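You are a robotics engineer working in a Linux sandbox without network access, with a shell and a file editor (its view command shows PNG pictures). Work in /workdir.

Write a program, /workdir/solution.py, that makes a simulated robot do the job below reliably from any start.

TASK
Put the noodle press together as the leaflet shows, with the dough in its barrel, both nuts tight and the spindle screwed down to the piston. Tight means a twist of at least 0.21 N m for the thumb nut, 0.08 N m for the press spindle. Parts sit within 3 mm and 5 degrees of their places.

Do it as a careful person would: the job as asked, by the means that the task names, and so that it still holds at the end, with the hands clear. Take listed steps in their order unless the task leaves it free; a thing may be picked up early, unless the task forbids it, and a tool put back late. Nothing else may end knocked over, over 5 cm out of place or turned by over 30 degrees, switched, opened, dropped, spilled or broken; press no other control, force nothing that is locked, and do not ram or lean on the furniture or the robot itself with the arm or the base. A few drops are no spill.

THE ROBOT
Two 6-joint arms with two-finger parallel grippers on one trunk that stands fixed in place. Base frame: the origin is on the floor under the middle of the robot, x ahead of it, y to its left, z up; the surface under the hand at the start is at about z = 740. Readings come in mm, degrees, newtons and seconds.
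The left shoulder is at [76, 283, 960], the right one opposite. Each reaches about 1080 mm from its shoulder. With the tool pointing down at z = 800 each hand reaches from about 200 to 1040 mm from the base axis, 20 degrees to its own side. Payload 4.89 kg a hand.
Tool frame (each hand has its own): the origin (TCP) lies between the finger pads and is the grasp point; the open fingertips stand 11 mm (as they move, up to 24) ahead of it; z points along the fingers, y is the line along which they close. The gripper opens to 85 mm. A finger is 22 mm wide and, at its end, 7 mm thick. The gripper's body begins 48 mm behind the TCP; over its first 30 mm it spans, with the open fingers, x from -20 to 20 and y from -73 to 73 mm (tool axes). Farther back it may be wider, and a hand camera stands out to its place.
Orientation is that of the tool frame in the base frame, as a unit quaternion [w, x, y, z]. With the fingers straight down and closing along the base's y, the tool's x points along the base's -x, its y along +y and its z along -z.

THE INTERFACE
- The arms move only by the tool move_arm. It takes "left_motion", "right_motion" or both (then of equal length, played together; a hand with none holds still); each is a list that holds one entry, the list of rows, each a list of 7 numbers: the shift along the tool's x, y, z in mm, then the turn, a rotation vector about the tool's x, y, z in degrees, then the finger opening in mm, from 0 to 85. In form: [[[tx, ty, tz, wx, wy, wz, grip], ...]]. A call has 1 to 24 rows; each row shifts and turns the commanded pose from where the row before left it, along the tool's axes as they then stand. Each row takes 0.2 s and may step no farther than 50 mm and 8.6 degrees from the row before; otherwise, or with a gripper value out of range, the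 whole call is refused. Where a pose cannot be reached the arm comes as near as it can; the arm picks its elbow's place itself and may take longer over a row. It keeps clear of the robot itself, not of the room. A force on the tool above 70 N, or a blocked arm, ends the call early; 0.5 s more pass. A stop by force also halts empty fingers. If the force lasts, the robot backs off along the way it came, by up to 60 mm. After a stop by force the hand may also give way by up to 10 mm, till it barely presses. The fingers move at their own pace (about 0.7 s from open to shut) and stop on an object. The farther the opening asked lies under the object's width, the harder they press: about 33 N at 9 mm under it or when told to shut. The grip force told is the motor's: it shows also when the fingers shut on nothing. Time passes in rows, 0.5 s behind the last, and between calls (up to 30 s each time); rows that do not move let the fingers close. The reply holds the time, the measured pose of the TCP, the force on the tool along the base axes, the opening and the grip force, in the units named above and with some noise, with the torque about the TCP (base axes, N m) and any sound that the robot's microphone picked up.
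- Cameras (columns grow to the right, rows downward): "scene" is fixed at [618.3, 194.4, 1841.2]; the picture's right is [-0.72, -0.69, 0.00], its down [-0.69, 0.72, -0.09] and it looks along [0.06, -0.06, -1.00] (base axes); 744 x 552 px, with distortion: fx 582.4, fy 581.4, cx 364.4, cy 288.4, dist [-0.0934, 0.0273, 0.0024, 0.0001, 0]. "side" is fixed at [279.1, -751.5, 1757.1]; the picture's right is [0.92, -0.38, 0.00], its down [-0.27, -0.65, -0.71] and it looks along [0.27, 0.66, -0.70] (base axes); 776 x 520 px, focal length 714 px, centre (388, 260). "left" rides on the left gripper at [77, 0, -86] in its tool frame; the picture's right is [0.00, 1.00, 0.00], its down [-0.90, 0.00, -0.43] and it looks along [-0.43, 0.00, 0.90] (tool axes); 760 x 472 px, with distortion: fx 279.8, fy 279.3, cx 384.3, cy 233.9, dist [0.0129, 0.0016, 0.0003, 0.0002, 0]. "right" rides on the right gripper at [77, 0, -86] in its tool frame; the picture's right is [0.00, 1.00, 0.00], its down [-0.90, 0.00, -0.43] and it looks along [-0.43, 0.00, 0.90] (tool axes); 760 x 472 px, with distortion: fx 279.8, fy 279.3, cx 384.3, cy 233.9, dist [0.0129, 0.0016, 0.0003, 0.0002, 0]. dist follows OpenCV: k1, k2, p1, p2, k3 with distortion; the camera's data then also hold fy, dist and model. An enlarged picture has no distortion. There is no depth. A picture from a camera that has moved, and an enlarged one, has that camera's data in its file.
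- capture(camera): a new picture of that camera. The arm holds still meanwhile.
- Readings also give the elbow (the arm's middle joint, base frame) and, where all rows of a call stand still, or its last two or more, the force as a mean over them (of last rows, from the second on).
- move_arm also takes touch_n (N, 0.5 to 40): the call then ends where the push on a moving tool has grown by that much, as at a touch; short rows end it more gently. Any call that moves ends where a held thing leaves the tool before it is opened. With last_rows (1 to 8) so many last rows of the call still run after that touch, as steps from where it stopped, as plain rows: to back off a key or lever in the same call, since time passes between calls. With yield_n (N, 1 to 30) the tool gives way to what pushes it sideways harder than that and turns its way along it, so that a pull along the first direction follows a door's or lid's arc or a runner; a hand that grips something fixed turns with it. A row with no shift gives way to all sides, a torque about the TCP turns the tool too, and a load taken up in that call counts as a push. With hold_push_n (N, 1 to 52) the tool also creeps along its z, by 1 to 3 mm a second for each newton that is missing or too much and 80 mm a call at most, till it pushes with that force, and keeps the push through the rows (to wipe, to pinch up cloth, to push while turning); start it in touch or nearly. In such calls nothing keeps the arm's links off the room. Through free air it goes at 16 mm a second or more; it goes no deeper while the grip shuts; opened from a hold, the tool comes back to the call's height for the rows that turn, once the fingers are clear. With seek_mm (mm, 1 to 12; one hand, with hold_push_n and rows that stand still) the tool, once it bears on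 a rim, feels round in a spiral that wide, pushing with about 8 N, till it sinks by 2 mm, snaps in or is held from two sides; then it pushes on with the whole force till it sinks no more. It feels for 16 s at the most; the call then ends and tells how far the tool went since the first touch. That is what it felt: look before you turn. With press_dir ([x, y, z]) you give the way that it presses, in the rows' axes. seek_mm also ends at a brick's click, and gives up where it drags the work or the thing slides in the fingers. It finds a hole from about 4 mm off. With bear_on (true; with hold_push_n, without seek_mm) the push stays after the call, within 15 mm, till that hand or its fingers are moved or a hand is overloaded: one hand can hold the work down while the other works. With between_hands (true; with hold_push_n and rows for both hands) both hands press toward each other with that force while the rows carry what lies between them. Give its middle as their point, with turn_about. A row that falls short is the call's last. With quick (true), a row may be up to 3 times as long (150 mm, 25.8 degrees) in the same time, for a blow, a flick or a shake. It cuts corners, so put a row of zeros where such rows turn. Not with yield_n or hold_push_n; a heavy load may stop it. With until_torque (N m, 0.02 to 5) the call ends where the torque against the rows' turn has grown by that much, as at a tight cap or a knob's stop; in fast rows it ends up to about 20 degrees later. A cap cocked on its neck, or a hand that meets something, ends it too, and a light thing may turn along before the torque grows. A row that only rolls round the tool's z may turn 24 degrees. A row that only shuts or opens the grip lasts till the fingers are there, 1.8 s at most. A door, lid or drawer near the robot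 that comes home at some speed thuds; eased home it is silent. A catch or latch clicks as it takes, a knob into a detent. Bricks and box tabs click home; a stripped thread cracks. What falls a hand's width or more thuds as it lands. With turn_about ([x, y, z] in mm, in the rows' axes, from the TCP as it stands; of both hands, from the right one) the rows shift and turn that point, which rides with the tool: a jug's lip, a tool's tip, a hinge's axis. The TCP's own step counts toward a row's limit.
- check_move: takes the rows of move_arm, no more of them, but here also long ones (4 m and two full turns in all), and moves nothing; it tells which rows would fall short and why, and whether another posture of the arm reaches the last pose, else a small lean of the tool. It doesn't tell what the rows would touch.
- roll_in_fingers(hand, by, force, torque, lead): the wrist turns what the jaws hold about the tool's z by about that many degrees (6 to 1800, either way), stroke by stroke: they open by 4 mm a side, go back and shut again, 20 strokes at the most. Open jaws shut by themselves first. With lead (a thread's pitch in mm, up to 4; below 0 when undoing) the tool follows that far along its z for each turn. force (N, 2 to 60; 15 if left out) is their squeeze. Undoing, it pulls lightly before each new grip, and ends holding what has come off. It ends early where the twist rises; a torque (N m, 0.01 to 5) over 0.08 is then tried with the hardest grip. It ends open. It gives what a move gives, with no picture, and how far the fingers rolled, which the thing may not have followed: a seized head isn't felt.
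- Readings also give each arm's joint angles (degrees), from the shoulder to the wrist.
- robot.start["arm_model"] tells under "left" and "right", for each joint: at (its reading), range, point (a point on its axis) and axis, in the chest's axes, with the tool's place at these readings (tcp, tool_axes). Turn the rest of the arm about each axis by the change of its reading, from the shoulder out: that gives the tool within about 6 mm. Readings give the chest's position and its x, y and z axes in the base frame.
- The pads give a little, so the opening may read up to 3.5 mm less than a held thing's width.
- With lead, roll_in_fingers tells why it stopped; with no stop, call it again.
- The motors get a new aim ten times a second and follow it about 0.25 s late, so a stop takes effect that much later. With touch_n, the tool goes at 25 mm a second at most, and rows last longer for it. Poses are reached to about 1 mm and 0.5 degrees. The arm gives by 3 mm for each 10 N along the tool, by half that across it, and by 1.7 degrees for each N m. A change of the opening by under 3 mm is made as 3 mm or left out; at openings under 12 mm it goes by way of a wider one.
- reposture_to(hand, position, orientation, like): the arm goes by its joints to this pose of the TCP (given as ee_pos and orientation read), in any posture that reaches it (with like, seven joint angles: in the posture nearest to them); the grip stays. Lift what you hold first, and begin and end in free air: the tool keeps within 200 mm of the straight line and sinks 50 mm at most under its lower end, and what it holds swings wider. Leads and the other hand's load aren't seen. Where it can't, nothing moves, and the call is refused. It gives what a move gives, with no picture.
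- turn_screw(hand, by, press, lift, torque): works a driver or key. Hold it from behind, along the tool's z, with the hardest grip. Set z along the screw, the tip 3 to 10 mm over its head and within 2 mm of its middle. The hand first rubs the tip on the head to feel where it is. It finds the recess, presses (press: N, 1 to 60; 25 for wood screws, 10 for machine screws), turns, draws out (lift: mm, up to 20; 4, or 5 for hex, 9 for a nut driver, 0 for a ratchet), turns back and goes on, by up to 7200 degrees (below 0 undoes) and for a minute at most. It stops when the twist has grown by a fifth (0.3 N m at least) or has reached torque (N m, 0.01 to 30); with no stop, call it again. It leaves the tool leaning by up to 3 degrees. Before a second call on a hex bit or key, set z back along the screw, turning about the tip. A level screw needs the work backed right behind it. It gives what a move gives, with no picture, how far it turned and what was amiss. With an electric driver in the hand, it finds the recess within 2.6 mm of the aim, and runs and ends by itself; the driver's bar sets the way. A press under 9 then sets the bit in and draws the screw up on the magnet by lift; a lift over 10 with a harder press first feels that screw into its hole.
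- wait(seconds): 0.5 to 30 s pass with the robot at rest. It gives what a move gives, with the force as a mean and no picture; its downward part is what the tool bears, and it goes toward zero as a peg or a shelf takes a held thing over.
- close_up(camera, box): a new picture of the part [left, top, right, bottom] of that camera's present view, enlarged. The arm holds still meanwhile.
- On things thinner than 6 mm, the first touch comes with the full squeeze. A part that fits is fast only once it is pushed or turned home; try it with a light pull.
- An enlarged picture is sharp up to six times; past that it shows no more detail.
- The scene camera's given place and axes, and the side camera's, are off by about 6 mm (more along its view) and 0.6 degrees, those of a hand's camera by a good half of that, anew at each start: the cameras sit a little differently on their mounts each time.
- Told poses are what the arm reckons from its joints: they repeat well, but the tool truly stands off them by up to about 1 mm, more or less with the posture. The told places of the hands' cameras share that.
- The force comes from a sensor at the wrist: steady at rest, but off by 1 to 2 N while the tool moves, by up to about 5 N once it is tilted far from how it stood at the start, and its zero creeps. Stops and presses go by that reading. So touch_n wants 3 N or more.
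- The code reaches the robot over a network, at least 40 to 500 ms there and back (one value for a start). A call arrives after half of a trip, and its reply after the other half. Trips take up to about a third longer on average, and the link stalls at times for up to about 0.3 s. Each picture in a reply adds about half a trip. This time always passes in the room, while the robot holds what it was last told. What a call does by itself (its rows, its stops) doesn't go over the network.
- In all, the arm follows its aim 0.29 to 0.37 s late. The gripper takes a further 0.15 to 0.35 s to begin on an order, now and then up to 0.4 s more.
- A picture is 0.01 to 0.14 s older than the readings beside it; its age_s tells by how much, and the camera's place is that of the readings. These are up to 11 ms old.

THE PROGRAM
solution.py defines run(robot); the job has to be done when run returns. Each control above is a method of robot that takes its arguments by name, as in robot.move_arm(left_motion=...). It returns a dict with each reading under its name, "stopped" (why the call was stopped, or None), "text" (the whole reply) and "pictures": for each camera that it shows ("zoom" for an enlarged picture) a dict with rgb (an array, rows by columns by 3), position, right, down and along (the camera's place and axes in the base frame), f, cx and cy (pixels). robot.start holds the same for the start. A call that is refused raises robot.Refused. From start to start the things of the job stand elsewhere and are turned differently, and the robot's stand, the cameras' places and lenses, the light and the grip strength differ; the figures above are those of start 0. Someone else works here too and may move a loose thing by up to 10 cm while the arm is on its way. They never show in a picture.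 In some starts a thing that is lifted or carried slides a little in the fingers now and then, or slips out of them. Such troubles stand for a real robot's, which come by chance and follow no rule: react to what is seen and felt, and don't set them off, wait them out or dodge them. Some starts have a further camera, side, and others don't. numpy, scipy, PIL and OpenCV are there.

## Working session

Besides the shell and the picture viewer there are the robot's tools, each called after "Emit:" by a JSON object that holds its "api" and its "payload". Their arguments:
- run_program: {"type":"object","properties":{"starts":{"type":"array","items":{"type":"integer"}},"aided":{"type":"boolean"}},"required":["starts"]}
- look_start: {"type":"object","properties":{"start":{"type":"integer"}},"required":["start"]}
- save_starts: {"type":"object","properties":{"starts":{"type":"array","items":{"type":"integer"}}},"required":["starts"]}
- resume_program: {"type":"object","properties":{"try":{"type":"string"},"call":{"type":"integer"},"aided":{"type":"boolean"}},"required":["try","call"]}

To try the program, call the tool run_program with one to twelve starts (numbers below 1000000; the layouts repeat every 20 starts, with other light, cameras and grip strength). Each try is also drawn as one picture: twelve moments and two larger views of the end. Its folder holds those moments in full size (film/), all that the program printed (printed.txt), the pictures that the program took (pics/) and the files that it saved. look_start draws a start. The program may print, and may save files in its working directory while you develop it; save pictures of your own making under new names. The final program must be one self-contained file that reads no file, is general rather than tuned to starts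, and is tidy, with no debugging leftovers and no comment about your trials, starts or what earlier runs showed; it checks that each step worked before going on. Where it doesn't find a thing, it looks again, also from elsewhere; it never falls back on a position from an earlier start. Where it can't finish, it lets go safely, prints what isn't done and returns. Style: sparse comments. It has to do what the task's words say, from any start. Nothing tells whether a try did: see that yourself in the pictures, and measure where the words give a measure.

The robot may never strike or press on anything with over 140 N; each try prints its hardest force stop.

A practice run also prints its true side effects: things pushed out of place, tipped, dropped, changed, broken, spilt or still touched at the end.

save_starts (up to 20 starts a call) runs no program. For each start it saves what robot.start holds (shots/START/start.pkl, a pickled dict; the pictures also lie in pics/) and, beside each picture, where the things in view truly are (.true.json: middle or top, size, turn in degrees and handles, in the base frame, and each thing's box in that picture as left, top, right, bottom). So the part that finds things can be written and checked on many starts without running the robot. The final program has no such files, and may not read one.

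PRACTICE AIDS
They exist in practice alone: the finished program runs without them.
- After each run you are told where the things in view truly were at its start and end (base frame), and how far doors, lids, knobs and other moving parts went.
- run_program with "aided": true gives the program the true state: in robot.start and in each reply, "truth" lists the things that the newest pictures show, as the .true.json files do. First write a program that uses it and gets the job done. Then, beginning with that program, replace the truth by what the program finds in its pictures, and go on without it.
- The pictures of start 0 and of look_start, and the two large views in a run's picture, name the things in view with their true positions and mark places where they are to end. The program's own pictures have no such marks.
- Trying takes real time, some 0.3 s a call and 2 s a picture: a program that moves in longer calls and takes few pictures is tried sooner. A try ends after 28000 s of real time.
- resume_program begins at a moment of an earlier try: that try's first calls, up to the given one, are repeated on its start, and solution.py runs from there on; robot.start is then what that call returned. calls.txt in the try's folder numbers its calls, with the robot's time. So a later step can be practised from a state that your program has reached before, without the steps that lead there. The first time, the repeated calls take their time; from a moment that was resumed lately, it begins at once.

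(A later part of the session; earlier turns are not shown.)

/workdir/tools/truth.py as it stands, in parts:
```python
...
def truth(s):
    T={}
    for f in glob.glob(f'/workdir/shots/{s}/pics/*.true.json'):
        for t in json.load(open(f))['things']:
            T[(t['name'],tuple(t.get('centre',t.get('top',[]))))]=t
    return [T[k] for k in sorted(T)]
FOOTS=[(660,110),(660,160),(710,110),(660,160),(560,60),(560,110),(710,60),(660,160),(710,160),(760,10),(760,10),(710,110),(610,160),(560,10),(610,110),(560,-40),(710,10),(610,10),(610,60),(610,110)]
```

```bash
cd /workdir && cat src/30_arm.py src/40_vision.py
```

```text
# ---------------------------------------------------------------- the arms' geometry

DOWN = np.diag([-1.0, 1.0, -1.0, 1.0])
INWARD = {"left": -1, "right": 1}
UPPER_ARM, FOREARM, WRIST_SIDE, WRIST_LINK, TOOL_LENGTH = 425.0, 392.0, 134.0, 100.0, 242.0
JOINT_RANGE = np.array([[-120, -85, 22, -40, -68, -165], [120, 102, 152, 255, 68, 165]])


def arm_base(side):
    return np.array([60.0, -420.0 * INWARD[side], 960.0])


def posture(side, T, slack=0.0):
    """Swing, shoulder, elbow, pitch, tilt and roll that put the tool at T, or None out of reach."""
    wrist = T[:3, 3] - TOOL_LENGTH * T[:3, 2] - arm_base(side)
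    out = np.hypot(*wrist[:2])
    if out < WRIST_SIDE + 30:
        return None
    swing = heading(wrist) - INWARD[side] * np.degrees(np.arcsin(WRIST_SIDE / out))
    M = turn(z=-swing) @ T @ DOWN
    pitch, tilt, roll = np.arctan2(M[0, 2], M[2, 2]), -np.arcsin(M[1, 2].clip(-1, 1)), np.arctan2(M[1, 0], M[1, 1])
    ahead = np.sqrt(out ** 2 - WRIST_SIDE ** 2) - WRIST_LINK * np.cos(pitch)
    above = wrist[2] + WRIST_LINK * np.sin(pitch)
    elbow = np.arccos(np.clip((ahead ** 2 + above ** 2 - UPPER_ARM ** 2 - FOREARM ** 2)
                              / (2 * UPPER_ARM * FOREARM), -1, 1))
    shoulder = np.arctan2(ahead, above) - np.arctan2(FOREARM * np.sin(elbow), UPPER_ARM + FOREARM * np.cos(elbow))
    q = np.r_[swing, np.degrees([shoulder, elbow, pitch, tilt, roll])]
    joints = np.r_[q[:3], q[1] + q[2] - q[3], q[4:]]
    return q if (joints > JOINT_RANGE[0] - slack).all() and (joints < JOINT_RANGE[1] + slack).all() else None


def joint_frames(side, q):
    """Frames at the shoulder, the elbow, the end of the forearm, the wrist and the tool."""
    shoulder = shift(*arm_base(side)) @ turn(z=q[0]) @ turn(y=q[1])
    elbow = shoulder @ shift(z=UPPER_ARM) @ turn(y=q[2])
    forearm = elbow @ shift(z=FOREARM) @ turn(y=q[3] - q[1] - q[2])
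    wrist = forearm @ shift(WRIST_LINK, INWARD[side] * WRIST_SIDE) @ turn(x=q[4]) @ turn(z=q[5]) @ DOWN
    return shoulder, elbow, forearm, wrist, wrist @ shift(z=TOOL_LENGTH)


def ball_row(frame, start, end, radius):
    count = int(norm(np.subtract(end, start)) / 35) + 2
    return np.c_[np.linspace(start, end, count), np.full(count, radius), np.full(count, frame)]


# Balls that wrap the links of the right arm: centre, radius and the joint frame they ride on.
LINK_BALLS = np.vstack([
    ball_row(0, (0, 0, 0), (0, 160, 0), 66), ball_row(0, (0, 138, 0), (0, 138, 425), 55),
    ball_row(1, (0, 25, 0), (0, 150, 0), 63), ball_row(1, (0, 7, 0), (0, 7, 392), 45),
    ball_row(2, (0, -12, 0), (0, 134, 0), 46), ball_row(2, (-18, 134, 0), (100, 134, 0), 46),
    ball_row(3, (0, 0, -20), (0, 0, 115), 46)])


def link_balls(side, q):
    frames = np.array(joint_frames(side, q))[LINK_BALLS[:, 4].astype(int)]
    centres = np.einsum("nij,nj->ni", frames[:, :3, :3], LINK_BALLS[:, :3] * [1, INWARD[side], 1])
    return centres + frames[:, :3, 3], LINK_BALLS[:, 3]


def fingertip(opening):
    return np.sqrt(57.15 ** 2 - (opening / 2 - 4.9) ** 2) - 32.9


@cache
def gripper_boxes(opening):
    """Lower and upper corners of the boxes that make up half a gripper (y > 0), in the tool frame."""
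    y, z = opening / 2, fingertip(opening)
    boxes = np.array([
        [-11, y, z - 7, 11, y + 7.5, z], [-11, y, z - 40, 11, y + 14, z - 6],
        [-13.5, y, z - 45, 13.5, y + 24, z - 33], [-19.5, 0.8 * y, z - 58, 19.5, y + 32, z - 40],
        [-20, 0.5 * y, -50, 20, 0.65 * y + 46, z - 56], [-20, 0, -95, 20, 0.25 * y + 63, -48],
        [-38, 0, -150, 38, 43, -76], [-57, 0, -120, 0, 22, -70], [30, 0, -122, 102, 14, -78]])
    boxes[boxes[:, 1] == 0, 1] = -1
    return boxes[:, :3], boxes[:, 3:]


FAR = 30.0


def box_gap(low, high, X, radius=0.0):
    outside = np.maximum(np.maximum(low - X[:, None], X[:, None] - high), 0)
    return (np.sqrt((outside ** 2).sum(2).min(1)) - radius).min(initial=FAR)


def gripper_gap(tool, opening, X, radius=0.0):
    local = apply(inv(tool), X)
    local[:, 1] = np.abs(local[:, 1])
    low, high = gripper_boxes(opening)
    near = ((local > low.min(0) - FAR - radius) & (local < high.max(0) + FAR + radius)).all(1)
    return box_gap(low, high, local[near], radius)


def gripper_reach(tool, opening, direction):
    """How far the gripper extends in a direction of the base frame."""
    x, y, z = direction @ tool[:3, :3]
    return direction @ tool[:3, 3] + np.maximum(*(c * [x, abs(y), z] for c in gripper_boxes(opening))).sum(1).max()


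def effort(side, A, B):
    """About how many seconds the way between two poses takes."""
    a, b = posture(side, A, slack=9), posture(side, B)
    if a is None or b is None:
        return np.inf
    return max(norm(A[:3, 3] - B[:3, 3]) / 200, norm(np.r_[(b - a)[3:5], (b - a)[[0, 5]].sum()]) / 42)


# ---------------------------------------------------------------- pictures

def smooth(image, sigma):
    if sigma < 4:
        return cv2.GaussianBlur(image, (0, 0), sigma)
    return cv2.pyrUp(smooth(cv2.pyrDown(image), 0.47 * sigma), dstsize=image.shape[1::-1])


def sample(image, uv):
    return cv2.remap(image, uv.astype(np.float32), None, cv2.INTER_LINEAR)


def tones(rgb):
    """Redness, blueness and brightness, all as logarithms."""
    log = np.log(smooth(rgb.astype(np.float32), 1.2) + 6)
    return cv2.transform(log, np.array([[1, -1, 0], [0, -1, 1], [1 / 3, 1 / 3, 1 / 3]]))


def commonest(samples):
    tone = np.median(samples, axis=0)
    for reach in (0.2, 0.1, 0.06):
        miss = norm(samples[:, :2] - tone[:2], axis=1)
        tone = np.median(samples[miss <= max(reach, miss.min())], axis=0)
    return tone


# Redness and blueness against the table with their tolerances, and whether the paint is bright or dark.
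PAINT_TONES = {"table": (0, 0, 0.09, 0.09, 0), "red": (1.0, -0.23, 0.45, 0.25, 0), "brass": (0.45, -1.15, 0.3, 0.5, 0),
               "wood": (0.39, -0.49, 0.1, 0.12, 0), "green": (-0.12, -0.41, 0.15, 0.17, 0),
               "dough": (0.27, -0.39, 0.1, 0.1, 1), "light": (0.19, -0.2, 0.11, 0.11, 1),
               "black": (0.16, -0.15, 0.1, 0.1, -1), "steel": (0.17, -0.17, 0.12, 0.12, 1)}


def likeness(tone, paint):
    red, blue, red_range, blue_range, bright = PAINT_TONES[paint]
    miss = ((tone[..., 0] - red) / red_range) ** 2 + ((tone[..., 1] - blue) / blue_range) ** 2
    return np.clip(1 + 2.2 * bright * (tone[..., 2] - 0.15), 0, 1) / (1 + miss ** 3)


def edge_field(rgb):
    """Thin edges as vectors at twice the angle of their normal, longer for clearer ones."""
    image = np.sqrt(smooth(rgb.astype(np.float32), 1.1) + 6) * 100
    dx, dy = cv2.Sobel(image, -1, 1, 0), cv2.Sobel(image, -1, 0, 1)
    field = np.dstack([(dx * dx - dy * dy).sum(2), 2 * (dx * dy).sum(2)])
    strength = np.hypot(field[..., 0], field[..., 1])
    faint = 10 * np.percentile(strength[strength > 0][::7], 40) + 80 ** 2
    thin = cv2.Canny(dx.astype(np.int16), dy.astype(np.int16), 10, 10, L2gradient=True) > 0
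    return field * (thin / (strength + np.float32(faint)))[..., None]


class View:
    """A pinhole camera. One that rides on a hand knows the tool's pose and opening, for the fingers hide things."""

    def __init__(self, pose, lens, size, gripper=None):
        self.pose, self.lens, self.size, self.gripper = pose, lens, np.array(size), gripper

    def project(self, X):
        local = apply(inv(self.pose), X) @ self.lens.T
        return local[..., :2] / np.maximum(local[..., 2:], 1)

    def scale(self, point):
        return self.lens[0, 0] / max(apply(inv(self.pose), point)[2], 30)

    def shows(self, X, others=()):
        uv, eye = self.project(X), self.pose[:3, 3]
        shown = (uv > 2).all(1) & (uv < self.size - 3).all(1)
        if self.gripper:
            tool, opening = self.gripper
            local, ray = apply(inv(tool), X)[:, None], unit((eye - X) @ tool[:3, :3])[:, None]
            for mirror in ([1, 1, 1], [1, -1, 1]):
                first, last = box_span(*(c[:5] for c in gripper_boxes(opening)), local * mirror, ray * mirror)
                shown &= (last < first).all(1)
        for other in others:
            back = inv(other.pose)
            shown[shown] = ~other.shape.hides(apply(back, X[shown]), apply(back, eye))
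        return shown

    def template(self, things, step, others=()):
        """The edges and the skin of these things that should be in sight."""
        eye, edges, skins = self.pose[:3, 3], [], []
        for thing in things:
            near, rest = apply(inv(thing.pose), eye), [t for t in (*things, *others) if t is not thing]
            outline, skin = (moved(thing.pose, rows)
                             for rows in (thing.shape.outline(near, step), thing.shape.face(near, 90)))
            # Steel that mirrors the table has no colour of its own.
            ray = unit(eye - skin[:, :3])
            skyward = 2 * (ray * skin[:, 3:6]).sum(1) * skin[:, 5] > ray[:, 2]
            skin = skin[skyward | (skin[:, 6] != PAINTS.index("steel"))]
            edges.append(outline[self.shows(outline[:, :3], rest)])
            skins.append(skin[self.shows(skin[:, :3], rest)])
        return np.vstack(edges).astype(np.float32), np.vstack(skins).astype(np.float32)


class Picture(View):
    def __init__(self, rgb, pose, lens, gripper=None):
        super().__init__(pose, lens, rgb.shape[1::-1], gripper)
        self.rgb, self.tones, self.table_tone = rgb, tones(rgb), None
        self.layers, self.explained = {}, {}

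    def layer(self, name, blur=0.0):
        """The edge field or the likeness to a paint, blurred by about so many pixels."""
        blur = blur and 2 ** (round(2 * np.log2(max(blur, 1.0))) / 2)
        if (name, blur) not in self.layers:
            if not blur:
                image = edge_field(self.rgb) if name == "edges" else likeness(self.tones - self.table_tone, name)
            else:
                image = smooth(self.layer(name), blur)
                if name == "edges":
                    image /= np.maximum(np.hypot(image[..., :1], image[..., 1:]), 0.4 / blur)
            self.layers[name, blur] = image
        return self.layers[name, blur]

    def discount(self, things):
        """Keeps the paint of known things from counting for another one."""
        self.explained = {}
        for thing in things:
            mask = np.zeros(self.rgb.shape[:2], np.uint8)
            u, v = self.project(thing.points[self.shows(thing.points)]).round().astype(int).T
            mask[v, u] = 1
            mask = cv2.dilate(mask, np.ones([2 * int(2.5 * self.scale(thing.middle)) + 1] * 2))
            paints = {solid.paint for solid in thing.shape.solids}
            for paint in paints | ({"light", "steel"} if paints & {"light", "steel"} else set()):
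                self.explained[paint] = mask | self.explained.get(paint, 0)

    def rate(self, template, poses, blur):
        """How well edges and paints agree when the template is seen at these poses; blur is in mm."""
        edges, skin = template
        if len(edges) < 8:
            return np.zeros((2, len(poses)))
        blur *= self.lens[0, 0] / max(apply(poses[0], edges[:, :3].mean(0))[2], 30)
        poses = (self.lens @ poses[:, :3]).astype(np.float32)

        def seen(rows):
            X = poses[..., :3] @ rows[:, :3].T + poses[..., 3:]
            return (X[:, :2] / np.maximum(X[:, 2:], 1)).transpose(0, 2, 1)

        uv, along = seen(edges), poses[..., :3] @ edges[:, 3:6].T
        tx, ty = along[:, 0] - uv[..., 0] * along[:, 2], along[:, 1] - uv[..., 1] * along[:, 2]
        field, length = sample(self.layer("edges", blur), uv), np.sqrt(tx * tx + ty * ty + 1e-9)
        outline = ((field[..., 0] * (ty * ty - tx * tx) - field[..., 1] * 2 * tx * ty) / length).sum(1) / length.sum(1)
        colour = outline.copy()
        for index in set(skin[:, 6]):
            paint, uv = PAINTS[int(index)], seen(skin[skin[:, 6] == index])
            fresh = 1 - 0.9 * sample(self.explained[paint], uv) if paint in self.explained else 1
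            colour += (sample(self.layer(paint, blur), uv) * fresh).sum(1)
        return np.array([outline, colour / (len(skin) + 1)])


def developed(reply):
    shot, = reply["pictures"].values()
    lens = np.array([[shot["f"], 0, shot["cx"]], [0, shot.get("fy", shot["f"]), shot["cy"]], [0, 0, 1]])
    rgb = np.asarray(shot["rgb"], np.uint8)
    if shot.get("dist") is not None:
        rgb = cv2.undistort(rgb, lens, np.array(shot["dist"], float))
    pose = shift(*shot["position"])
    pose[:3, :3] = Rotation.from_matrix(np.array([shot["right"], shot["down"], shot["along"]]).T).as_matrix()
    return Picture(rgb, pose, lens)


# ---------------------------------------------------------------- fitting shapes to pictures

def nudges(steps):
    T = np.tile(np.eye(4), (len(steps), 1, 1))
    T[:, :3, :3] = Rotation.from_rotvec(steps[:, 3:], degrees=True).as_matrix()
    T[:, :3, 3] = steps[:, :3]
    return T


def climb(stage, size, coarsest, finest, rounds=4, crowd=160):
    """Maximises by sampling, from coarse to fine. stage(x, blur) gives the function to raise near x."""
    x, scatter = np.zeros(size), np.eye(size)
    weights = np.log(crowd // 10 + 0.5) - np.log(np.arange(crowd // 10) + 1)
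    weights /= weights.sum()
    for blur in np.geomspace(coarsest, finest, int(np.log2(coarsest / finest) + 2)):
        worth = stage(x, blur)
        for _ in range(rounds):
            steps = DICE.standard_normal((crowd, size)) @ np.linalg.cholesky(scatter).T
            best = steps[np.argsort(0.003 * ((x + steps) ** 2).sum(1) - worth(x + steps))[:len(weights)]]
            x = x + weights @ best
            scatter = 0.35 * scatter + 0.65 * (best.T * weights) @ best
    return x


Fit = namedtuple("Fit", "score pose worst")


def fit(things, pictures, leeway, others=(), axes=np.eye(4), finest=0.25):
    """Moves the things as one to agree with the pictures, and gives the pose of the first.

    leeway tells how far they may be off along and about the axes.
    """
    pivot, leeway, size = at(axes, things[0].middle), np.array(leeway, float), things[0].shape.radius
    free = np.diag(leeway)[leeway > 0]

    def moves(x):
        return pivot @ nudges(x @ free) @ inv(pivot)

    def judge(x, blur):
        move = moves(x[None])[0]
        ghosts = [Thing(thing.kind, move @ thing.pose) for thing in things]
        templates = [p.template(ghosts, round(max(size / 25, blur, 1)), others) for p in pictures]
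        shares = np.array([len(edges) + 1e-6 for edges, _ in templates])
        return shares / shares.sum(), lambda x: np.array(
            [p.rate(t, inv(p.pose) @ moves(x) @ inv(move), blur) for p, t in zip(pictures, templates)])

    def stage(x, blur):
        shares, rate = judge(x, blur)
        return lambda x: np.einsum("p,k,pkn->n", shares, [1, min(blur / 2, 1)], rate(x))

    coarsest = max(leeway[:3].max() / 2, np.radians(leeway[3:].max()) * size * 0.3, 2 * finest)
    x = climb(stage, len(free), coarsest, finest, rounds=len(free))
    shares, rate = judge(x, 0.6)
    scores = np.sqrt(rate(x[None])[..., 0].clip(0).prod(1))
    return Fit(shares @ scores, moves(x[None])[0] @ things[0].pose, scores[shares > 0.4 * shares.max()].min())


def clash(thing, others, depth):
    return any(min(a.shape.distance(apply(inv(a.pose), b.points[::3])).min()
                   for a, b in ((thing, other), (other, thing))) < -depth
               for other in others if norm(other.middle - thing.middle) < thing.shape.radius + other.shape.radius)


def resting(kind, attitude, spot):
    """The pose in that attitude with the middle over the spot and the lowest point at its height."""
    T = at(attitude, 0) @ shift(*-SHAPES[kind].middle)
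    return shift(*spot) @ shift(z=-apply(T, SHAPES[kind].points)[:, 2].min()) @ T


def guesses(kind, attitude, picture, spots, step):
    """Batches of poses near the spots with a rough rating for each."""
    shape, scale = SHAPES[kind], picture.scale(np.median(spots, axis=0))
    spots = np.unique(np.c_[np.round(spots[:, :2] / step) * step, spots[:, 2]], axis=0)
    uv = picture.project(spots + Thing(kind, resting(kind, attitude, np.zeros(3))).middle)
    u, v = uv.clip(0, picture.size - 1).astype(int).T
    for paint in {solid.paint for solid in shape.solids}:
        fresh = picture.layer(paint) * (1 - picture.explained.get(paint, 0))
        uv[cv2.blur(fresh, [int(2 * min(shape.radius, 28) * scale) + 1] * 2)[v, u] > 0.06, 0] = np.nan
    spots = spots[np.isnan(uv[:, 0])]
    cells = np.unique((spots[:, :2] * 5 * scale / picture.lens[0, 0]).round(), axis=0, return_inverse=True)[1]
    period = SPIN.get(kind, 0) if abs(attitude[2, 2]) > 0.999 else 360
    for cell, yaw in itertools.product(set(cells), spread(0, period, np.degrees(1.6 * step / shape.radius))):
        near = spots[cells == cell]
        ghost = Thing(kind, resting(kind, turn(z=yaw) @ attitude, near.mean(0)))
        moves = nudges(np.c_[near - near.mean(0), 0 * near])
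        template = picture.template([ghost], 1.5 * step)
        yield moves @ ghost.pose, picture.rate(template, inv(picture.pose) @ moves, step / 2).clip(0).prod(0)


def sightings(kind, attitudes, picture, spots, others, count=4):
    """The best fits of a kind of thing that rests near one of the spots, on the table or on the others."""
    shape, step = SHAPES[kind], round(max(4, SHAPES[kind].radius / 11))
    leeway = np.array([step / 2, step / 2, 0, 0, 0, 5])
    picture.discount(others)
    batches = [batch for attitude in attitudes for batch in guesses(kind, attitude, picture, spots, step)]
    fits = []
    if batches:
        poses, ratings = map(np.concatenate, zip(*batches))
        middles, least = poses[:, :3, :3] @ shape.middle + poses[:, :3, 3], max(0.02, 0.4 * ratings.max())
        axis = poses[:, :3, 0 if SPIN.get(kind) == 360 else 2]
        while len(fits) < count and ratings.max() > least:
            k = ratings.argmax()
            ratings[(norm(middles - middles[k], axis=1) < max(15, shape.radius / 3)) & (axis @ axis[k] > 0.8)] = 0
            ghost, rise = Thing(kind, fit([Thing(kind, poses[k])], [picture], leeway, finest=1.0).pose), 0
            while rise < 220 and clash(ghost, others, 2.0):
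                ghost.place(shift(*2 * unit(picture.pose[:3, 3] - ghost.middle)) @ ghost.pose)
                rise += 2
            found = fit([ghost], [picture], leeway / 2, others, finest=0.6)
            fits.append(found._replace(score=found.score * (1 if rise < 22 else 0.85)))
    picture.discount([])
    return sorted(fits, key=lambda found: -found.score)
```

```bash
cd /workdir && cat src/50_hand.py src/60_world.py
```

```text
# ---------------------------------------------------------------- driving the robot

class Setback(Exception):
    """Something did not go as planned; the job looks again and goes on from what it finds."""


class Link:
    """The robot with its latest readings."""

    def __init__(self, robot):
        self.robot, self.readings = robot, {}
        self.call("wait", seconds=0.5)

    def call(self, control, **arguments):
        try:
            reply = getattr(self.robot, control)(**arguments)
        except self.robot.Refused as refusal:
            raise Setback(f"{control} was refused: {refusal}") from refusal
        self.readings.update(reply)
        return reply

    def close_up(self, camera, size, low, high):
        extent = np.minimum(np.max((high - low) / size) * size, size - 1)
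        low = np.clip((low + high - extent) / 2, 0, size - extent)
        return developed(self.call("close_up", camera=camera, box=[int(v) for v in (*low, *(low + extent))]))


MOUNT = shift(77, 0, -86) @ turn(y=-25.5) @ turn(z=90)
Load = namedtuple("Load", "thing grip width")


class Hand:
    def __init__(self, link, side):
        self.link, self.side, self.load, self.mount, self.bias = link, side, None, MOUNT, np.zeros(3)
        self.opening = min(round(self.width), 85)
        self.wide = developed(link.call("capture", camera=side))
        self.offsets = [(self.wide.pose @ inv(MOUNT))[:3, 3] - self.reading("ee_pos")]
        self.table_tone = None

    def reading(self, name):
        return np.array(self.link.readings[f"{self.side}_{name}"], float)

    @property
    def pose(self):
        T = shift(*self.reading("ee_pos") + np.mean(self.offsets, axis=0) + self.bias)
        T[:3, :3] = Rotation.from_quat(np.roll(self.reading("orientation"), -1)).as_matrix()
        return T

    @property
    def width(self):
        return float(self.reading("grip_width"))

    @property
    def span(self):
        return self.load.width if self.load else self.opening

    def holds(self):
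        if self.load.thing.kind == "dough":
            return self.reading("gripper_force") > 0.8
        return self.reading("gripper_force") > 8 and max(self.load.width - 7, 1.5) < self.width < self.load.width + 7

    def run(self, steps, **guards):
        """Plays steps of the tool and tells whether they were cut short."""
        rows = [[*map(float, step), float(self.opening)][:7] for step in steps]
        return any(self.link.call("move_arm", **{f"{self.side}_motion": [rows[k:k + 24]]}, **guards)["stopped"]
                   for k in range(0, len(rows), 24))

    def follow(self, poses, **guards):
        moves = [inv(a) @ b for a, b in zip([self.pose, *poses], poses)]
        return self.run([[*T[:3, 3], *rotvec(T)] for T in moves], **guards)

    def line(self, goal, step=25.0, **guards):
        start = self.pose
        count = int(max(norm(goal[:3, 3] - start[:3, 3]) / step, norm(rotvec(inv(start) @ goal)) / 4)) + 1
        return self.follow([between(start, goal, (k + 1) / count) for k in range(count)], **guards)

    def feel(self, goal, force):
        return self.line(goal, 5.0 + norm(goal[:3, 3] - self.pose[:3, 3]) // 110 * 5, touch_n=force)

    def grip(self, opening):
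        self.opening = opening
        self.run([np.zeros(6)])

    def pause(self):
        self.run([np.zeros(6)] * 3)

    def view(self, tool):
        return View(tool @ self.mount, self.wide.lens, self.wide.size, (tool, self.span))

    def snap(self, points=None, margin=0.0):
        """A picture from the hand's camera: the whole view, or a close-up of some points."""
        if points is None:
            picture = developed(self.link.call("capture", camera=self.side))
        else:
            view = self.view(self.pose)
            uv, margin = view.project(points), margin * view.scale(points.mean(0))
            margin = np.maximum(margin, (view.size / 6 - np.ptp(uv, axis=0)) / 2)
            picture = self.link.close_up(self.side, view.size, uv.min(0) - margin, uv.max(0) + margin)
        tool = picture.pose @ inv(MOUNT)
        self.offsets.append(tool[:3, 3] - self.reading("ee_pos"))
        tool = shift(*self.bias) @ tool
        picture.pose, picture.gripper = tool @ self.mount, (tool, round(self.width))
        return picture


# ---------------------------------------------------------------- what is where

CONVINCING = 0.42
GRID = 4.0
SEARCH_ORDER = ["foot", "holder", "rest", "saucer", "plate", "bar", "dish", "die", "dough", "column", "spindle",
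                "tube", "barrel", "piston", "nut"]


def disc(diameter):
    return cv2.getStructuringElement(cv2.MORPH_ELLIPSE, [int(diameter / GRID) | 1] * 2)


def warped(picture, view):
    H = view.lens @ (inv(view.pose) @ picture.pose)[:3, :3] @ np.linalg.inv(picture.lens)
    image = cv2.warpPerspective(cv2.cvtColor(picture.rgb, cv2.COLOR_RGB2RGBA), H, view.size)
    return image[..., :3].copy(), image[..., 3] == 255


def plan_view(eye, corners, scale):
    """A camera at the eye that looks straight down and just takes in the corners."""
    low, high = corners.min(0), corners.max(0)
    f = scale * (eye[2] - low[2])
    lens = np.array([[f, 0, scale * (high[1] - eye[1])], [0, f, scale * (high[0] - eye[0])], [0, 0, 1]])
    return View(at(DOWN @ turn(z=-90), eye), lens, (scale * (high - low)[1::-1]).astype(int))


class World:
    def __init__(self, link, hands):
        self.link, self.hands, self.height, self.scene_error = link, hands, 740.0, np.zeros(3)
        kinds = [step.kind for step in STEPS] + ["foot", "holder", "rest", "saucer"]
        self.things = [Thing(kind) for kind in sorted(kinds, key=SEARCH_ORDER.index)]
        self.foot, self.holder = self.things[:2]
        self.corners, self.spots, self.clutter, self.walls = None, None, np.empty((0, 3)), []

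    def standing(self, *skipped):
        return [thing for thing in self.things if thing.pose is not None and thing not in skipped]

    def press(self):
        return [self.foot] + [thing for thing in self.things if thing.step]

    def partner(self, hand):
        return self.hands[hand is self.hands[0]]

    def goal(self, step):
        return self.foot.pose @ shift(step.along, 0, step.height)

    def spots_near(self, point, reach):
        return self.spots[norm(self.spots[:, :2] - point[:2], axis=1) < reach]

    def overhead(self):
        """A sharp picture of the whole table, pieced together from close-ups of the scene camera."""
        wide = developed(self.link.call("capture", camera="scene"))
        grid = np.dstack([*np.mgrid[200:1400:GRID, -900:900:GRID], np.full((300, 450), self.height)])
        wide.table_tone = commonest(sample(wide.tones, wide.project(grid[75:160, 150:320])).reshape(-1, 3))
        if self.corners is None:
            bare = cv2.morphologyEx(np.uint8(sample(wide.layer("table"), wide.project(grid)) > 0.5),
                                    cv2.MORPH_OPEN, disc(30))
            rim = max(cv2.findContours(bare, cv2.RETR_EXTERNAL, cv2.CHAIN_APPROX_NONE)[0], key=cv2.contourArea)
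            self.corners = grid[0, 0] + lifted(cv2.boxPoints(cv2.minAreaRect(rim))[:, ::-1] * GRID, 0)
        view = plan_view(wide.pose[:3, 3], self.corners, 1.3)
        rough = warped(wide, view)[0]
        rgb = rough.copy()
        uv = wide.project(self.corners).clip(0, wide.size)
        cuts = np.linspace(uv.min(0), uv.max(0), 4)
        for i, j in itertools.product(range(3), repeat=2):
            low, high = cuts[[i, j], [0, 1]], cuts[[i + 1, j + 1], [0, 1]]
            tile, inside = warped(self.link.close_up("scene", wide.size, low - 5, high + 5), view)
            if inside.any():
                gain = np.median((rough[inside][::40] + 1.0) / (tile[inside][::40] + 1.0))
                rgb[inside] = (tile[inside] * gain.clip(0.5, 2)).clip(0, 255)
        picture = Picture(rgb, shift(*self.scene_error) @ view.pose, view.lens)
        picture.table_tone = commonest(picture.tones[::8, ::8].reshape(-1, 3))
        self.map_room(picture, grid)
        return picture

    def map_room(self, picture, grid):
        """Finds the free part of the table, the bulky things on it and the walls beyond its far and left edges."""
        table = np.zeros(grid.shape[:2], np.uint8)
        cv2.fillPoly(table, [np.int32((self.corners + self.scene_error - grid[0, 0])[:, 1::-1] / GRID)], 1)
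        covered = np.uint8(sample(picture.layer("table", 2), picture.project(grid)) < 0.4)
        bulky = cv2.morphologyEx(covered, cv2.MORPH_OPEN, disc(160))
        self.spots = grid[table > cv2.erode(bulky, disc(30))]
        for _ in range(8):
            bulky = cv2.dilate(bulky, None) & cv2.morphologyEx(covered, cv2.MORPH_OPEN, np.ones((17, 17)))
        bulky &= cv2.erode(table, disc(60))
        # One picture tells no heights, so a bulky thing is taken to rise steeply from its rim.
        tops = (1.5 * GRID * cv2.distanceTransform(bulky | 1 - cv2.erode(table, disc(60)), cv2.DIST_L2, 5)).clip(70, 290)
        cells = bulky[::2, ::2] > 0
        self.clutter = grid[::2, ::2][cells] + tops[::2, ::2][cells, None] * UP
        normals = unit(self.corners - np.roll(self.corners, 1, axis=0))
        self.walls = [(n, ((self.corners + self.scene_error) @ n).max() + 5) for n in normals[normals[:, :2].argmax(0)]]

    def find(self, thing, picture, spots, thorough):
        others, attitudes = self.standing(thing), ATTITUDES[thing.kind]
        fits = []
        if thing.kind == "column" and self.holder.pose is not None:
            ghosts = [Thing("column", self.holder.pose @ shift(x, 0, 8)) for x in HOLDER_SOCKETS]
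            fits = [fit([ghost], [picture], [1, 1, 0, 0.5, 0.5, 1], others, finest=0.6) for ghost in ghosts
                    if all(norm(ghost.middle - other.middle) > 20 for other in others)]
        for group in ([attitudes] if thorough else [attitudes[:1], attitudes[1:]]):
            if thorough or not any(found.score > (CONVINCING if thing.kind == "column" else 0.66) for found in fits):
                fits += sightings(thing.kind, group, picture, spots, others)
        best = max(fits, key=lambda found: found.score, default=Fit(0, None, 0))
        thing.place(best.pose if best.score > (0.22 if thing.kind == "rest" else CONVINCING) else None)

    def refresh(self, picture, things, leeway):
        """Follows the things that are in sight, and looks about for those that are not where they were."""
        for thing in things:
            others = self.standing(thing)
            if thing.pose is None:
                self.find(thing, picture, self.spots[picture.shows(self.spots)], thorough=False)
            elif visibility(picture, thing, others) > 0.4:
                found = fit([thing], [picture], [leeway, leeway, 0, 0, 0, 2], others, finest=0.6)
                if found.score > CONVINCING:
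                    thing.place(found.pose)
                else:
                    self.find(thing, picture, self.spots_near(thing.middle, 150), thorough=False)

    def loose(self):
        return [thing for thing in self.things[1:] if not thing.step
                and not any(hand.load and hand.load.thing is thing for hand in self.hands)]

    def snap(self, hand, points=None, margin=0.0):
        picture = hand.snap(points, margin)
        spots = self.spots[::7][picture.shows(self.spots[::7])]
        spots = spots[::len(spots) // 300 + 1]
        spots = spots[picture.shows(spots, self.standing())]
        if len(spots) > 40:
            tone = commonest(sample(picture.tones, picture.project(spots)[None])[0])
            if hand.table_tone is None or norm((tone - hand.table_tone)[:2]) < 0.12:
                hand.table_tone = tone
        picture.table_tone = hand.table_tone
        return picture

    def gaps(self, hand, tool, opening, skipped=None):
        """How far the gripper and the arm are from each obstacle, in mm."""
        q = posture(hand.side, tool, slack=6)
        if q is None:
            return np.array([-FAR])
        centres, radii = link_balls(hand.side, q)
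        other = self.partner(hand)
        planes = [(-UP, -self.height), *self.walls]
        gaps = [limit - gripper_reach(tool, opening, n) for n, limit in planes]
        arm = [limit - (centres @ n + radii)[LINK_BALLS[:, 4] > 0].max() for n, limit in planes]
        ours, theirs = bulk(hand.side, tool), bulk(other.side, other.pose)
        arm.append((cdist(ours[:, :3], theirs[:, :3]) - ours[:, 3:] - theirs[:, 3]).min())
        arm.append(gripper_gap(tool, opening, centres[LINK_BALLS[:, 4] < 2], 60))
        middle = apply(tool, [0, 0, -60])
        clouds = [thing.points for thing in self.standing(skipped)
                  if norm(thing.middle - middle) < thing.shape.radius + 400]
        for cloud in clouds + [self.clutter[norm(self.clutter - middle, axis=1) < 400]]:
            if len(cloud):
                if norm(cloud[::5] - middle, axis=1).min() < 160:
                    gaps.append(gripper_gap(tool, opening, cloud))
                low = centres[:, 2] - radii < cloud[:, 2].max() + FAR
                arm.append((cdist(centres[low], cloud[::3]) - radii[low, None]).min(initial=FAR))
        return np.array(gaps + [2 * min(arm) - 15])

    def load_gap(self, shape, pose):
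        clouds = [thing.points for thing in self.standing()] + [self.clutter]
        return min(apply(pose, shape.points)[:, 2].min() - self.height,
                   box_gap(shape.low[None], shape.high[None], apply(inv(pose), np.vstack(clouds)[::2])))


def bulk(side, tool):
    """Balls round a whole arm and its gripper."""
    return np.vstack([np.column_stack(link_balls(side, posture(side, tool, slack=360))),
                      [*apply(tool, [15, 0, -65]), 105]])


def visibility(view, thing, others):
    face = apply(thing.pose, thing.shape.face(apply(inv(thing.pose), view.pose[:3, 3]), 60)[:, :3])
    return view.shows(face, others).sum() / max(len(face), 1)
```

```bash
cd /workdir && cat tools/dev.py tools/measure.py tools/truth.py tools/show.py; cat /tmp/b.py; cat exp/lib0.py; ls runs runs/012_start20 view
```

```text
import sys,glob,pickle,numpy as np,cv2,types
sys.path.insert(0,'/workdir/tools')
np.set_printoptions(precision=2,suppress=True,linewidth=170)
from mont import mont
from scipy.spatial import cKDTree
from truth import truth,FOOTS
for _f in sorted(glob.glob('/workdir/src/*.py')):
    exec(compile(open(_f).read(),_f,'exec'))
def load_survey(s):
    D=pickle.load(open(sorted(glob.glob(f'/workdir/runs/*_start{s}/survey.pkl'))[-1],'rb'))
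    for q in D['pics']+list(D['start']['pictures'].values()): q['rgb']=cv2.imdecode(q['rgb'],1)
    return D
def bgr(a,g=1.0): return np.ascontiguousarray(np.clip(np.asarray(a)*g,0,255).astype(np.uint8)[...,::-1])
NAMES={'bridge bar':'bar','dough roll':'dough','plate rest':'rest','press foot':'foot','barrel':'barrel','press spindle':'spindle','piston':'piston','steel dish':'dish','thumb nut':'nut','saucer':'saucer','spacer tube':'tube','column holder':'holder','column':'column','brass die':'die','cradle plate':'plate'}
def true_things(rows,s=None):
    out={}
    for t in rows:
        if t['name'] not in NAMES: continue
        k=NAMES[t['name']]; R=turn(z=t['yaw'])
        if k=='spindle' and t['tilt']>5: R=R@turn(y=-t['tilt'])
        out[k,tuple(t['centre'])]=types.SimpleNamespace(kind=k,shape=SHAPES[k],pose=shift(*t['centre'])@R@shift(*-SHAPES[k].middle),tilt=t['tilt'])
    out=list(out.values())
    if s is not None and not any(t.kind=='foot' for t in out): out.append(types.SimpleNamespace(kind='foot',shape=SHAPES['foot'],pose=shift(*FOOTS[s%20],740)@turn(z=-90),tilt=0))
    return out
def overlay(p,things,k=2,g=1.3,crop=None,others=()):
    im=cv2.resize(bgr(p.rgb,g),None,fx=k,fy=k,interpolation=cv2.INTER_CUBIC)
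    for sh,T in things:
        E=p.template([types.SimpleNamespace(shape=sh,pose=T)],2,others)[0]
        for u in p.project(E[:,:3]): cv2.circle(im,tuple(np.round((u+.5)*k-.5).astype(int)),1,(0,255,0),-1)
    if crop:
        sh,T=things[0]; uv=(p.project(apply(T,sh.points))+.5)*k; c=(uv.min(0)+uv.max(0))/2; h=int(np.ptp(uv,axis=0).max()*crop)
        im=cv2.getRectSubPix(im,(min(h,1500),min(h,1500)),tuple(map(float,np.round(np.clip(c,0,np.array(im.shape[1::-1])-1)))))
    return im
# dev-only generic fitter: params -> list of (rgb, projector, edges in world)
from dev import *
from scipy.ndimage import map_coordinates
def camT(p):
    T=np.eye(4); T[:3,:3]=Rotation.from_matrix(np.array([p['right'],p['down'],p['along']]).T).as_matrix(); T[:3,3]=p['position']; return T
def prj(p,T,X):
    v=apply(inv(T),X); return v[:,:2]/v[:,2:]*p['f']+[p['cx'],p['cy']]
def nudge(v): return shift(*v[:3])@turn(*v[3:6])
def peaks(p,uv,n,rng):
    if 'sm' not in p: p['sm']=cv2.GaussianBlur(p['rgb'].astype(np.float32),(0,0),1.0)
    o=np.arange(-rng-2,rng+3); t=np.c_[-n[:,1],n[:,0]]
    S=0
    for k in(-2,0,2):
        q=(uv[:,None]+o[None,:,None]*n[:,None]+k*t[:,None]).astype(np.float32)
        S=S+cv2.remap(p['sm'],q[...,0],q[...,1],cv2.INTER_LINEAR,borderMode=cv2.BORDER_REPLICATE)/3
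    g=norm(S[:,2:]-S[:,:-2],axis=2)/2
    a,b,c=g[:,:-2],g[:,1:-1],g[:,2:]
    off=o[2:-2]+np.clip(0.5*(a-c)/np.minimum(a-2*b+c,-1e-6),-.5,.5)
    sc=np.where((b>=a)&(b>c)&(b>1.2),b/(b+3),0)*np.exp(-.5*(off/(rng/2))**2)
    k=sc.argmax(1); i=np.arange(len(k))
    return off[i,k],np.where(sc[i,k]>0,b[i,k]/(b[i,k]+4),0)
def alledges(solids,eye,step):
    return np.vstack([moved(s.frame,e) for s in solids for e in s.creases(step)+s.limbs(apply(inv(s.frame),eye),step)])
def gfit(P,x,build,place,free,ranges=(16,10,6,4,3,3),step=1.5,hide=None,out=None,prior=0.05):
    """x: dict; build(x)->solids; place(x,i)->(camT,objT)"""
    x={**{k:0 for k in free},**x}; x0=dict(x)
    for rng in ranges:
        sh=Shape(*build(x)); J=[];r=[];W=[];ims=[]
        alt={k:{**x,k:x[k]+0.02} for k in free}; asol={k:build(alt[k]) if not k.startswith('_') else None for k in free}
        for i,p in enumerate(P):
            C,O=place(x,i); eye=apply(inv(O),C[:3,3]); E=sh.outline(eye,step)
            if hide: E=E[~hide(x,i,apply(O,E[:,:3]),C[:3,3])]
            uv=prj(p,C,apply(O,E[:,:3])); ok=(uv>3).all(1)&(uv<np.array(p['rgb'].shape[1::-1])-4).all(1); E=E[ok];uv=uv[ok]
            t=unit(prj(p,C,apply(O,E[:,:3]+.1*E[:,3:]))-uv); n=np.c_[t[:,1],-t[:,0]]
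            off,w=peaks(p,uv,n,rng); cols=[]
            for k in free:
                C2,O2=place(alt[k],i); X=E[:,:3]
                if asol[k] is not None:
                    A=alledges(asol[k],eye,0.25);B=alledges(sh.solids,eye,0.25)
                    def foot(A):
                        a=A[cKDTree(A[:,:3]).query(X)[1]]; return a[:,:3]+((X-a[:,:3])*a[:,3:]).sum(1)[:,None]*a[:,3:]
                    X=X+foot(A)-foot(B)
                cols.append(((prj(p,C2,apply(O2,X))-uv)*n).sum(1)/.02)
            J.append(np.array(cols).T.reshape(len(uv),-1)); r.append(off); W.append(w/(1+(off/(rng/3))**2))
            im=cv2.resize(cv2.cvtColor(np.clip(p['rgb']*1.3,0,255).astype(np.uint8),cv2.COLOR_RGB2BGR),None,fx=2,fy=2)
            for u,ww in zip(uv,W[-1]): cv2.circle(im,tuple(np.round(u*2+.5).astype(int)),1,(0,255,0) if ww>.15 else (255,0,255),-1)
            ims.append(im)
        per=[np.sqrt((w*a*a).sum()/w.sum()) for w,a in zip(W,r)]
        J=np.vstack(J);r=np.concatenate(r);W=np.concatenate(W)
        H=J.T@(J*W[:,None])+prior*np.eye(len(free))
        d=np.linalg.solve(H,J.T@(W*r)+prior*np.array([x0[k]-x[k] for k in free]))
        for k,dd in zip(free,d): x[k]+=dd
    print('rms',np.array(per)); print({k:round(float(v),2) for k,v in x.items() if k in free})
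    if out: mont(ims[:6],out,2,980)
    return x
import json,glob
def truth(s):
    T={}
    for f in glob.glob(f'/workdir/shots/{s}/pics/*.true.json'):
        for t in json.load(open(f))['things']:
            T[(t['name'],tuple(t.get('centre',t.get('top',[]))))]=t
    return [T[k] for k in sorted(T)]
FOOTS=[(660,110),(660,160),(710,110),(660,160),(560,60),(560,110),(710,60),(660,160),(710,160),(760,10),(760,10),(710,110),(610,160),(560,10),(610,110),(560,-40),(710,10),(610,10),(610,60),(610,110)]
import pickle,sys,cv2,numpy as np
from mont import mont
P=pickle.load(open(sys.argv[1]+'/pics.pkl','rb'))
def im(i):
    a=cv2.cvtColor(P[i]['rgb'],cv2.COLOR_RGB2BGR).copy(); cv2.putText(a,f"{i} {P[i]['tag']} f={P[i]['f']}",(4,16),0,0.6,(0,255,255),1); return a
if len(sys.argv)==2: print([(i,p['tag']) for i,p in enumerate(P)])
else: mont([im(int(i)) for i in (sys.argv[4:] or range(len(P)))],'/workdir/view/a.png',int(sys.argv[2]),int(sys.argv[3]))
import sys,time; sys.path.insert(0,'/workdir/tools')
from dev import *
class FakeLink:
    def __init__(s,D): s.D=D; s.k=0
    def call(s,c,**k): return {'pictures':{'a':[p for p in s.D['pics'] if p['tag']=='scene'][0]}}
    def close_up(s,*a):
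        s.k+=1; return developed({'pictures':{'a':[p for p in s.D['pics'] if p['tag']=='tile'][s.k%9]}})
if __name__=='__main__':
  ims=[]
  for s in map(int,sys.argv[1:]):
    D=load_survey(s); t0=time.time(); W=World(FakeLink(D),[]); P=W.overhead(); th=true_things(D['truth'],s); out=[]; t1=time.time()
    for t in W.things:
        t2=time.time(); W.refresh(P,[t],4)
        if t.pose is None: out.append(t.kind+' NONE'); continue
        e=min([t.middle-apply(u.pose,u.shape.middle) for u in th if u.kind==t.kind]+[np.ones(3)*999],key=norm)
        if t.kind=='foot': off=e
        t.err=norm(e-off); t.dt=time.time()-t2
    for t in W.standing(): out.append(f'{t.kind} {fit([t],[P],[.5,.5,0,0,0,0],W.standing(t)).score:.2f}'+(f' E{t.err:.0f}' if 999>t.err>9 else '')+(f' T{t.dt:.0f}' if t.dt>2 else ''))
    print(s,round(t1-t0,1),round(time.time()-t1,1),[round(l-n@[*FOOTS[s%20],0]-n@off) for n,l in W.walls],', '.join(out))
    im=overlay(P,[(t.shape,t.pose) for t in W.standing()])
    for u in P.project(W.clutter*[1,1,0]+[0,0,740]): cv2.circle(im,tuple((u*2).astype(int)),2,(0,0,255),-1)
    ims.append(im)
  mont(ims[-4:],'/workdir/view/a.png',2,990)
import numpy as np, cv2, time, pickle, os
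from scipy.spatial.transform import Rotation as Rot
def rv(v): return Rot.from_rotvec(np.radians(v)).as_matrix()
def down(yaw=0): return rv([0,0,yaw])@np.diag([-1.,1,-1])
class Arm:
    def __init__(s,robot,side,st):
        s.r=robot; s.side=side; s.st=st; s.grip=85. if st[side+'_gripper_force']<3 else 0.
    def upd(s,r):
        s.st.update({k:v for k,v in r.items()}); return r
    @property
    def p(s): return np.array(s.st[s.side+'_ee_pos'],float)
    @property
    def R(s):
        q=s.st[s.side+'_orientation']; return Rot.from_quat([q[1],q[2],q[3],q[0]]).as_matrix()
    @property
    def F(s): return np.array(s.st[s.side+'_wrist_force'])
    @property
    def M(s): return np.array(s.st[s.side+'_moment'])
    @property
    def w(s): return s.st[s.side+'_grip_width']
    def info(s,tag=''):
        print(tag,'t',s.st['t'],'p',s.p,'F',s.F,'M',s.M,'w',s.w,'gf',s.st[s.side+'_gripper_force'],'q',s.st[s.side+'_joint angles'],'stop',s.st['stopped'])
    def rows(s,rows,**kw):
        for i in range(0,len(rows),24):
            r=s.upd(s.r.move_arm(**{s.side+'_motion':[[[float(x) for x in row] for row in rows[i:i+24]]]},**kw))
            if r['stopped']: break
        return r
    def go(s,p=None,R=None,grip=None,step=40,turn=8,**kw):
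        if grip is not None: s.grip=grip
        p0,R0=s.p,s.R
        p=p0 if p is None else np.array(p,float); R=R0 if R is None else R
        w=np.degrees(Rot.from_matrix(R0.T@R).as_rotvec())
        n=int(max(1,np.ceil(np.linalg.norm(p-p0)/step),np.ceil(np.linalg.norm(w)/turn)))
        rows=[]
        for i in range(n):
            rows.append([*((R0@rv(w*i/n)).T@(p-p0)/n),*(w/n),s.grip])
        return s.rows(rows,**kw)
    def setgrip(s,g):
        s.grip=g; return s.rows([[0,0,0,0,0,0,g]])
    def cap(s): return s.r.capture(camera=s.side)['pictures'][s.side]
    def zoom(s,X,rad):
        R,p=s.R,s.p
        c=p+R@[77,0,-86]; A=R@np.array([[0,1,0],[-.902,0,-.4316],[-.4316,0,.902]]).T
        v=A.T@(np.array(X)-c); u=v[:2]/v[2]*280+[384,234]; h=max(rad/v[2]*280,39)
        b=[u[0]-h*1.61,u[1]-h,u[0]+h*1.61,u[1]+h]
        return s.r.close_up(camera=s.side,box=[int(x) for x in np.clip(b,0,[760,472,760,472])])['pictures']['zoom']
    def aim(s,X,R,dist):
        c=np.array(X)-R@np.array([-.4316,0,.902])*dist
        return s.go(c-R@[77,0,-86],R)
def fixzoom(robot,cam,pic,X,rad):
    A=np.array([pic['right'],pic['down'],pic['along']]); v=A@(np.array(X)-pic['position'])
    u=v[:2]/v[2]*pic['f']+[pic['cx'],pic['cy']]; h=rad/v[2]*pic['f']
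    return robot.close_up(camera=cam,box=[int(u[0]-h*1.35),int(u[1]-h),int(u[0]+h*1.35),int(u[1]+h)])['pictures']['zoom']
def arms(robot):
    st=dict(robot.start)
    if 'left_ee_pos' not in st: st.update(robot.wait(seconds=0.5))
    return Arm(robot,'left',st),Arm(robot,'right',st)
out=[]
def keep(tag,a,pic):
    pic=dict(pic); pic.update(tag=tag,side=a.side,p=a.p,R=a.R,st={k:v for k,v in a.st.items() if k not in('pictures','truth','text','arm_model')}); out.append(pic)
    pickle.dump(out,open('pics.pkl','wb'))
def extra(r):
    return ' | '.join(l for l in r['text'].split('\n') if not l.startswith(('left_','right_','chest','t:')))
def truth(robot,names):
    r=robot.capture(camera='side')
    print('TRUTH',[(t['name'],t['centre'],t['yaw'],t['tilt'],t['foot_top_z']) for t in r['truth'] if any(n in t['name'] for n in names)])
def lower(a,dz,touch=8,step=2):
    d=a.R.T@[0,0,-1.]; n=int(np.ceil(dz/step))
    r=a.rows([[*(d*dz/n),0,0,0,a.grip]]*n,touch_n=touch); a.info('lower'); print(extra(r)[150:])
def put(a,p,R,**kw):
    a.go(p,R,**kw)
    if np.linalg.norm(a.p-p)>0.6: a.go(p,R)
runs:
002_start11
003_start11
004_start11
005_start11
006_start18
007_start18
008_start18
009_start18
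010_start18
011_start18
012_start20
012_start21
012_start22
012_start23
012_start24
012_start25
012_start26
012_start27
012_start28
012_start29

runs/012_start20:
calls.txt
film
film.png
pics
printed.txt
solution.py
survey.pkl

view:
a.png
b.png
c.png
```

View /workdir/start0/pics/000_side.png

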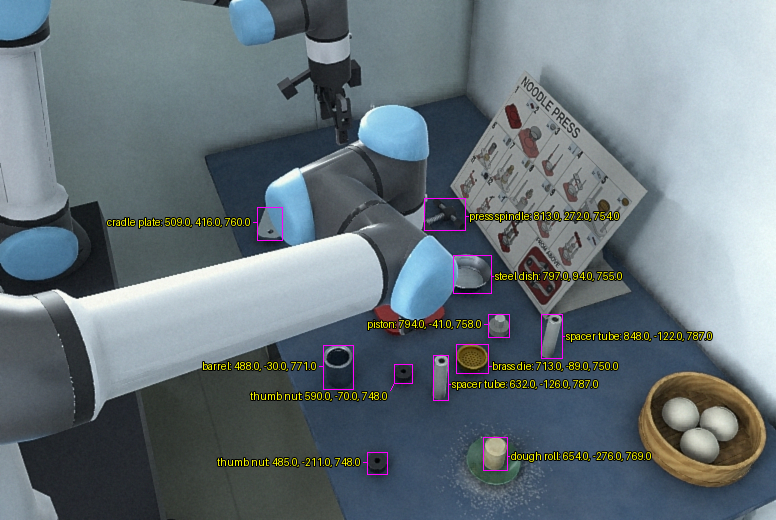

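```bash
cd /workdir && tail -40 solution.py; python3 - <<'E'
import sys; sys.path.insert(0,'tools')
from truth import *
import numpy as np
from collections import defaultdict
D=defaultdict(list)
for s in range(20):
    for t in truth(s):
        if 'centre' in t: D[t['name']].append([t['centre'][0]-FOOTS[s][0],t['centre'][1]-FOOTS[s][1],t['centre'][0],t['centre'][1],t['centre'][2]])
for k,v in D.items():
    v=np.array(v); print(k,len(v),v.min(0),v.max(0))
E
```

```text
    st=dict(robot.start)
    if 'left_ee_pos' not in st: st.update(robot.wait(seconds=0.5))
    return Arm(robot,'left',st),Arm(robot,'right',st)
out=[]
def keep(tag,a,pic):
    pic=dict(pic); pic.update(tag=tag,side=a.side,p=a.p,R=a.R,st={k:v for k,v in a.st.items() if k not in('pictures','truth','text','arm_model')}); out.append(pic)
    pickle.dump(out,open('pics.pkl','wb'))
def extra(r):
    return ' | '.join(l for l in r['text'].split('\n') if not l.startswith(('left_','right_','chest','t:')))
def truth(robot,names):
    r=robot.capture(camera='side')
    print('TRUTH',[(t['name'],t['centre'],t['yaw'],t['tilt'],t['foot_top_z']) for t in r['truth'] if any(n in t['name'] for n in names)])
def lower(a,dz,touch=8,step=2):
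    d=a.R.T@[0,0,-1.]; n=int(np.ceil(dz/step))
    r=a.rows([[*(d*dz/n),0,0,0,a.grip]]*n,touch_n=touch); a.info('lower'); print(extra(r)[150:])
def put(a,p,R,**kw):
    a.go(p,R,**kw)
    if np.linalg.norm(a.p-p)>0.6: a.go(p,R)
def run(robot):
    L,R=arms(robot); D={'start':{k:v for k,v in robot.start.items()},'pics':[],'truth':[]}
    def add(tag,r,a=None):
        p=dict(list(r['pictures'].values())[0]); p['tag']=tag
        p['st']={k:v for k,v in L.st.items() if k not in('pictures','truth','text','arm_model')}
        D['pics'].append(p); D['truth']+=r.get('truth',[]); return p
    def rows(a,p,n=14):
        d=a.R.T@(np.array(p)-a.p)/n; return [[[*map(float,d),0,0,0,85]]*n]
    if abs(L.p[0]*10)%3<1:
        for cam in('side','scene'):
            for a in(L,R):
                try:
                    p=dict(fixzoom(robot,cam,robot.start['pictures'][cam],a.p+[-20,0,70],120)); p['tag']='hand'; p['st']={k:v for k,v in L.st.items() if k not in('pictures','truth','text','arm_model')}; D['pics'].append(p)
                except Exception as e: print(e)
    L.upd(robot.move_arm(left_motion=rows(L,[220,300,1060]),right_motion=rows(R,[220,-300,1060]))); L.info(); R.info()
    p=add('scene',robot.capture(camera='scene'))
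    h,w=p['rgb'].shape[:2]
    for i in range(3):
        for j in range(3):
            add('tile',robot.close_up(camera='scene',box=[max(0,w*i//3-6),max(0,h*j//3-5),min(w,w*(i+1)//3+6),min(h,h*(j+1)//3+5)]))
    for q in D['pics']+list(D['start']['pictures'].values()): q['rgb']=cv2.imencode('.png',np.asarray(q['rgb']))[1]
    pickle.dump(D,open('survey.pkl','wb'))
barrel 20 [-191. -399.  419. -245.  771.] [141.  95. 837. 243. 771.]
brass die 20 [-210. -466.  350. -356.  750.] [232.  69. 901. 184. 750.]
bridge bar 20 [-207.   43.  355.   95.  751.] [107. 434. 817. 594. 767.]
column 40 [ 42. 247. 602. 274. 847.] [162. 383. 861. 535. 847.]
column holder 8 [ 45. 242. 605. 259. 759.] [119. 305. 829. 465. 759.]
cradle plate 20 [-194.  190.  410.  200.  760.] [-20. 343. 656. 462. 760.]
dough roll 20 [-139. -421.  471. -416.  769.] [   1. -264.  737. -115.  769.]
piston 20 [-222. -323.  394. -224.  758.] [175. 101. 794. 161. 758.]
plate rest 15 [-151.  190.  460.  218.  748.] [ 23. 300. 698. 460. 748.]
press spindle 20 [-147.   24.  463.   68.  754.] [203. 447. 939. 607. 775.]
spacer tube 40 [ -48. -393.  562. -381.  787.] [ 206. -188.  950.  -41.  787.]
steel dish 20 [-197. -466.  380. -456.  755.] [137.  28. 797. 181. 755.]
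thumb nut 40 [-210. -494.  388. -425.  748.] [ 215. -102.  923.   18.  748.]
saucer 13 [-122. -421.  488. -411.  746.] [   1. -264.  737. -115.  746.]
press foot 4 [  0.   0. 560. -40. 759.] [  0.   0. 710.  60. 759.]
```

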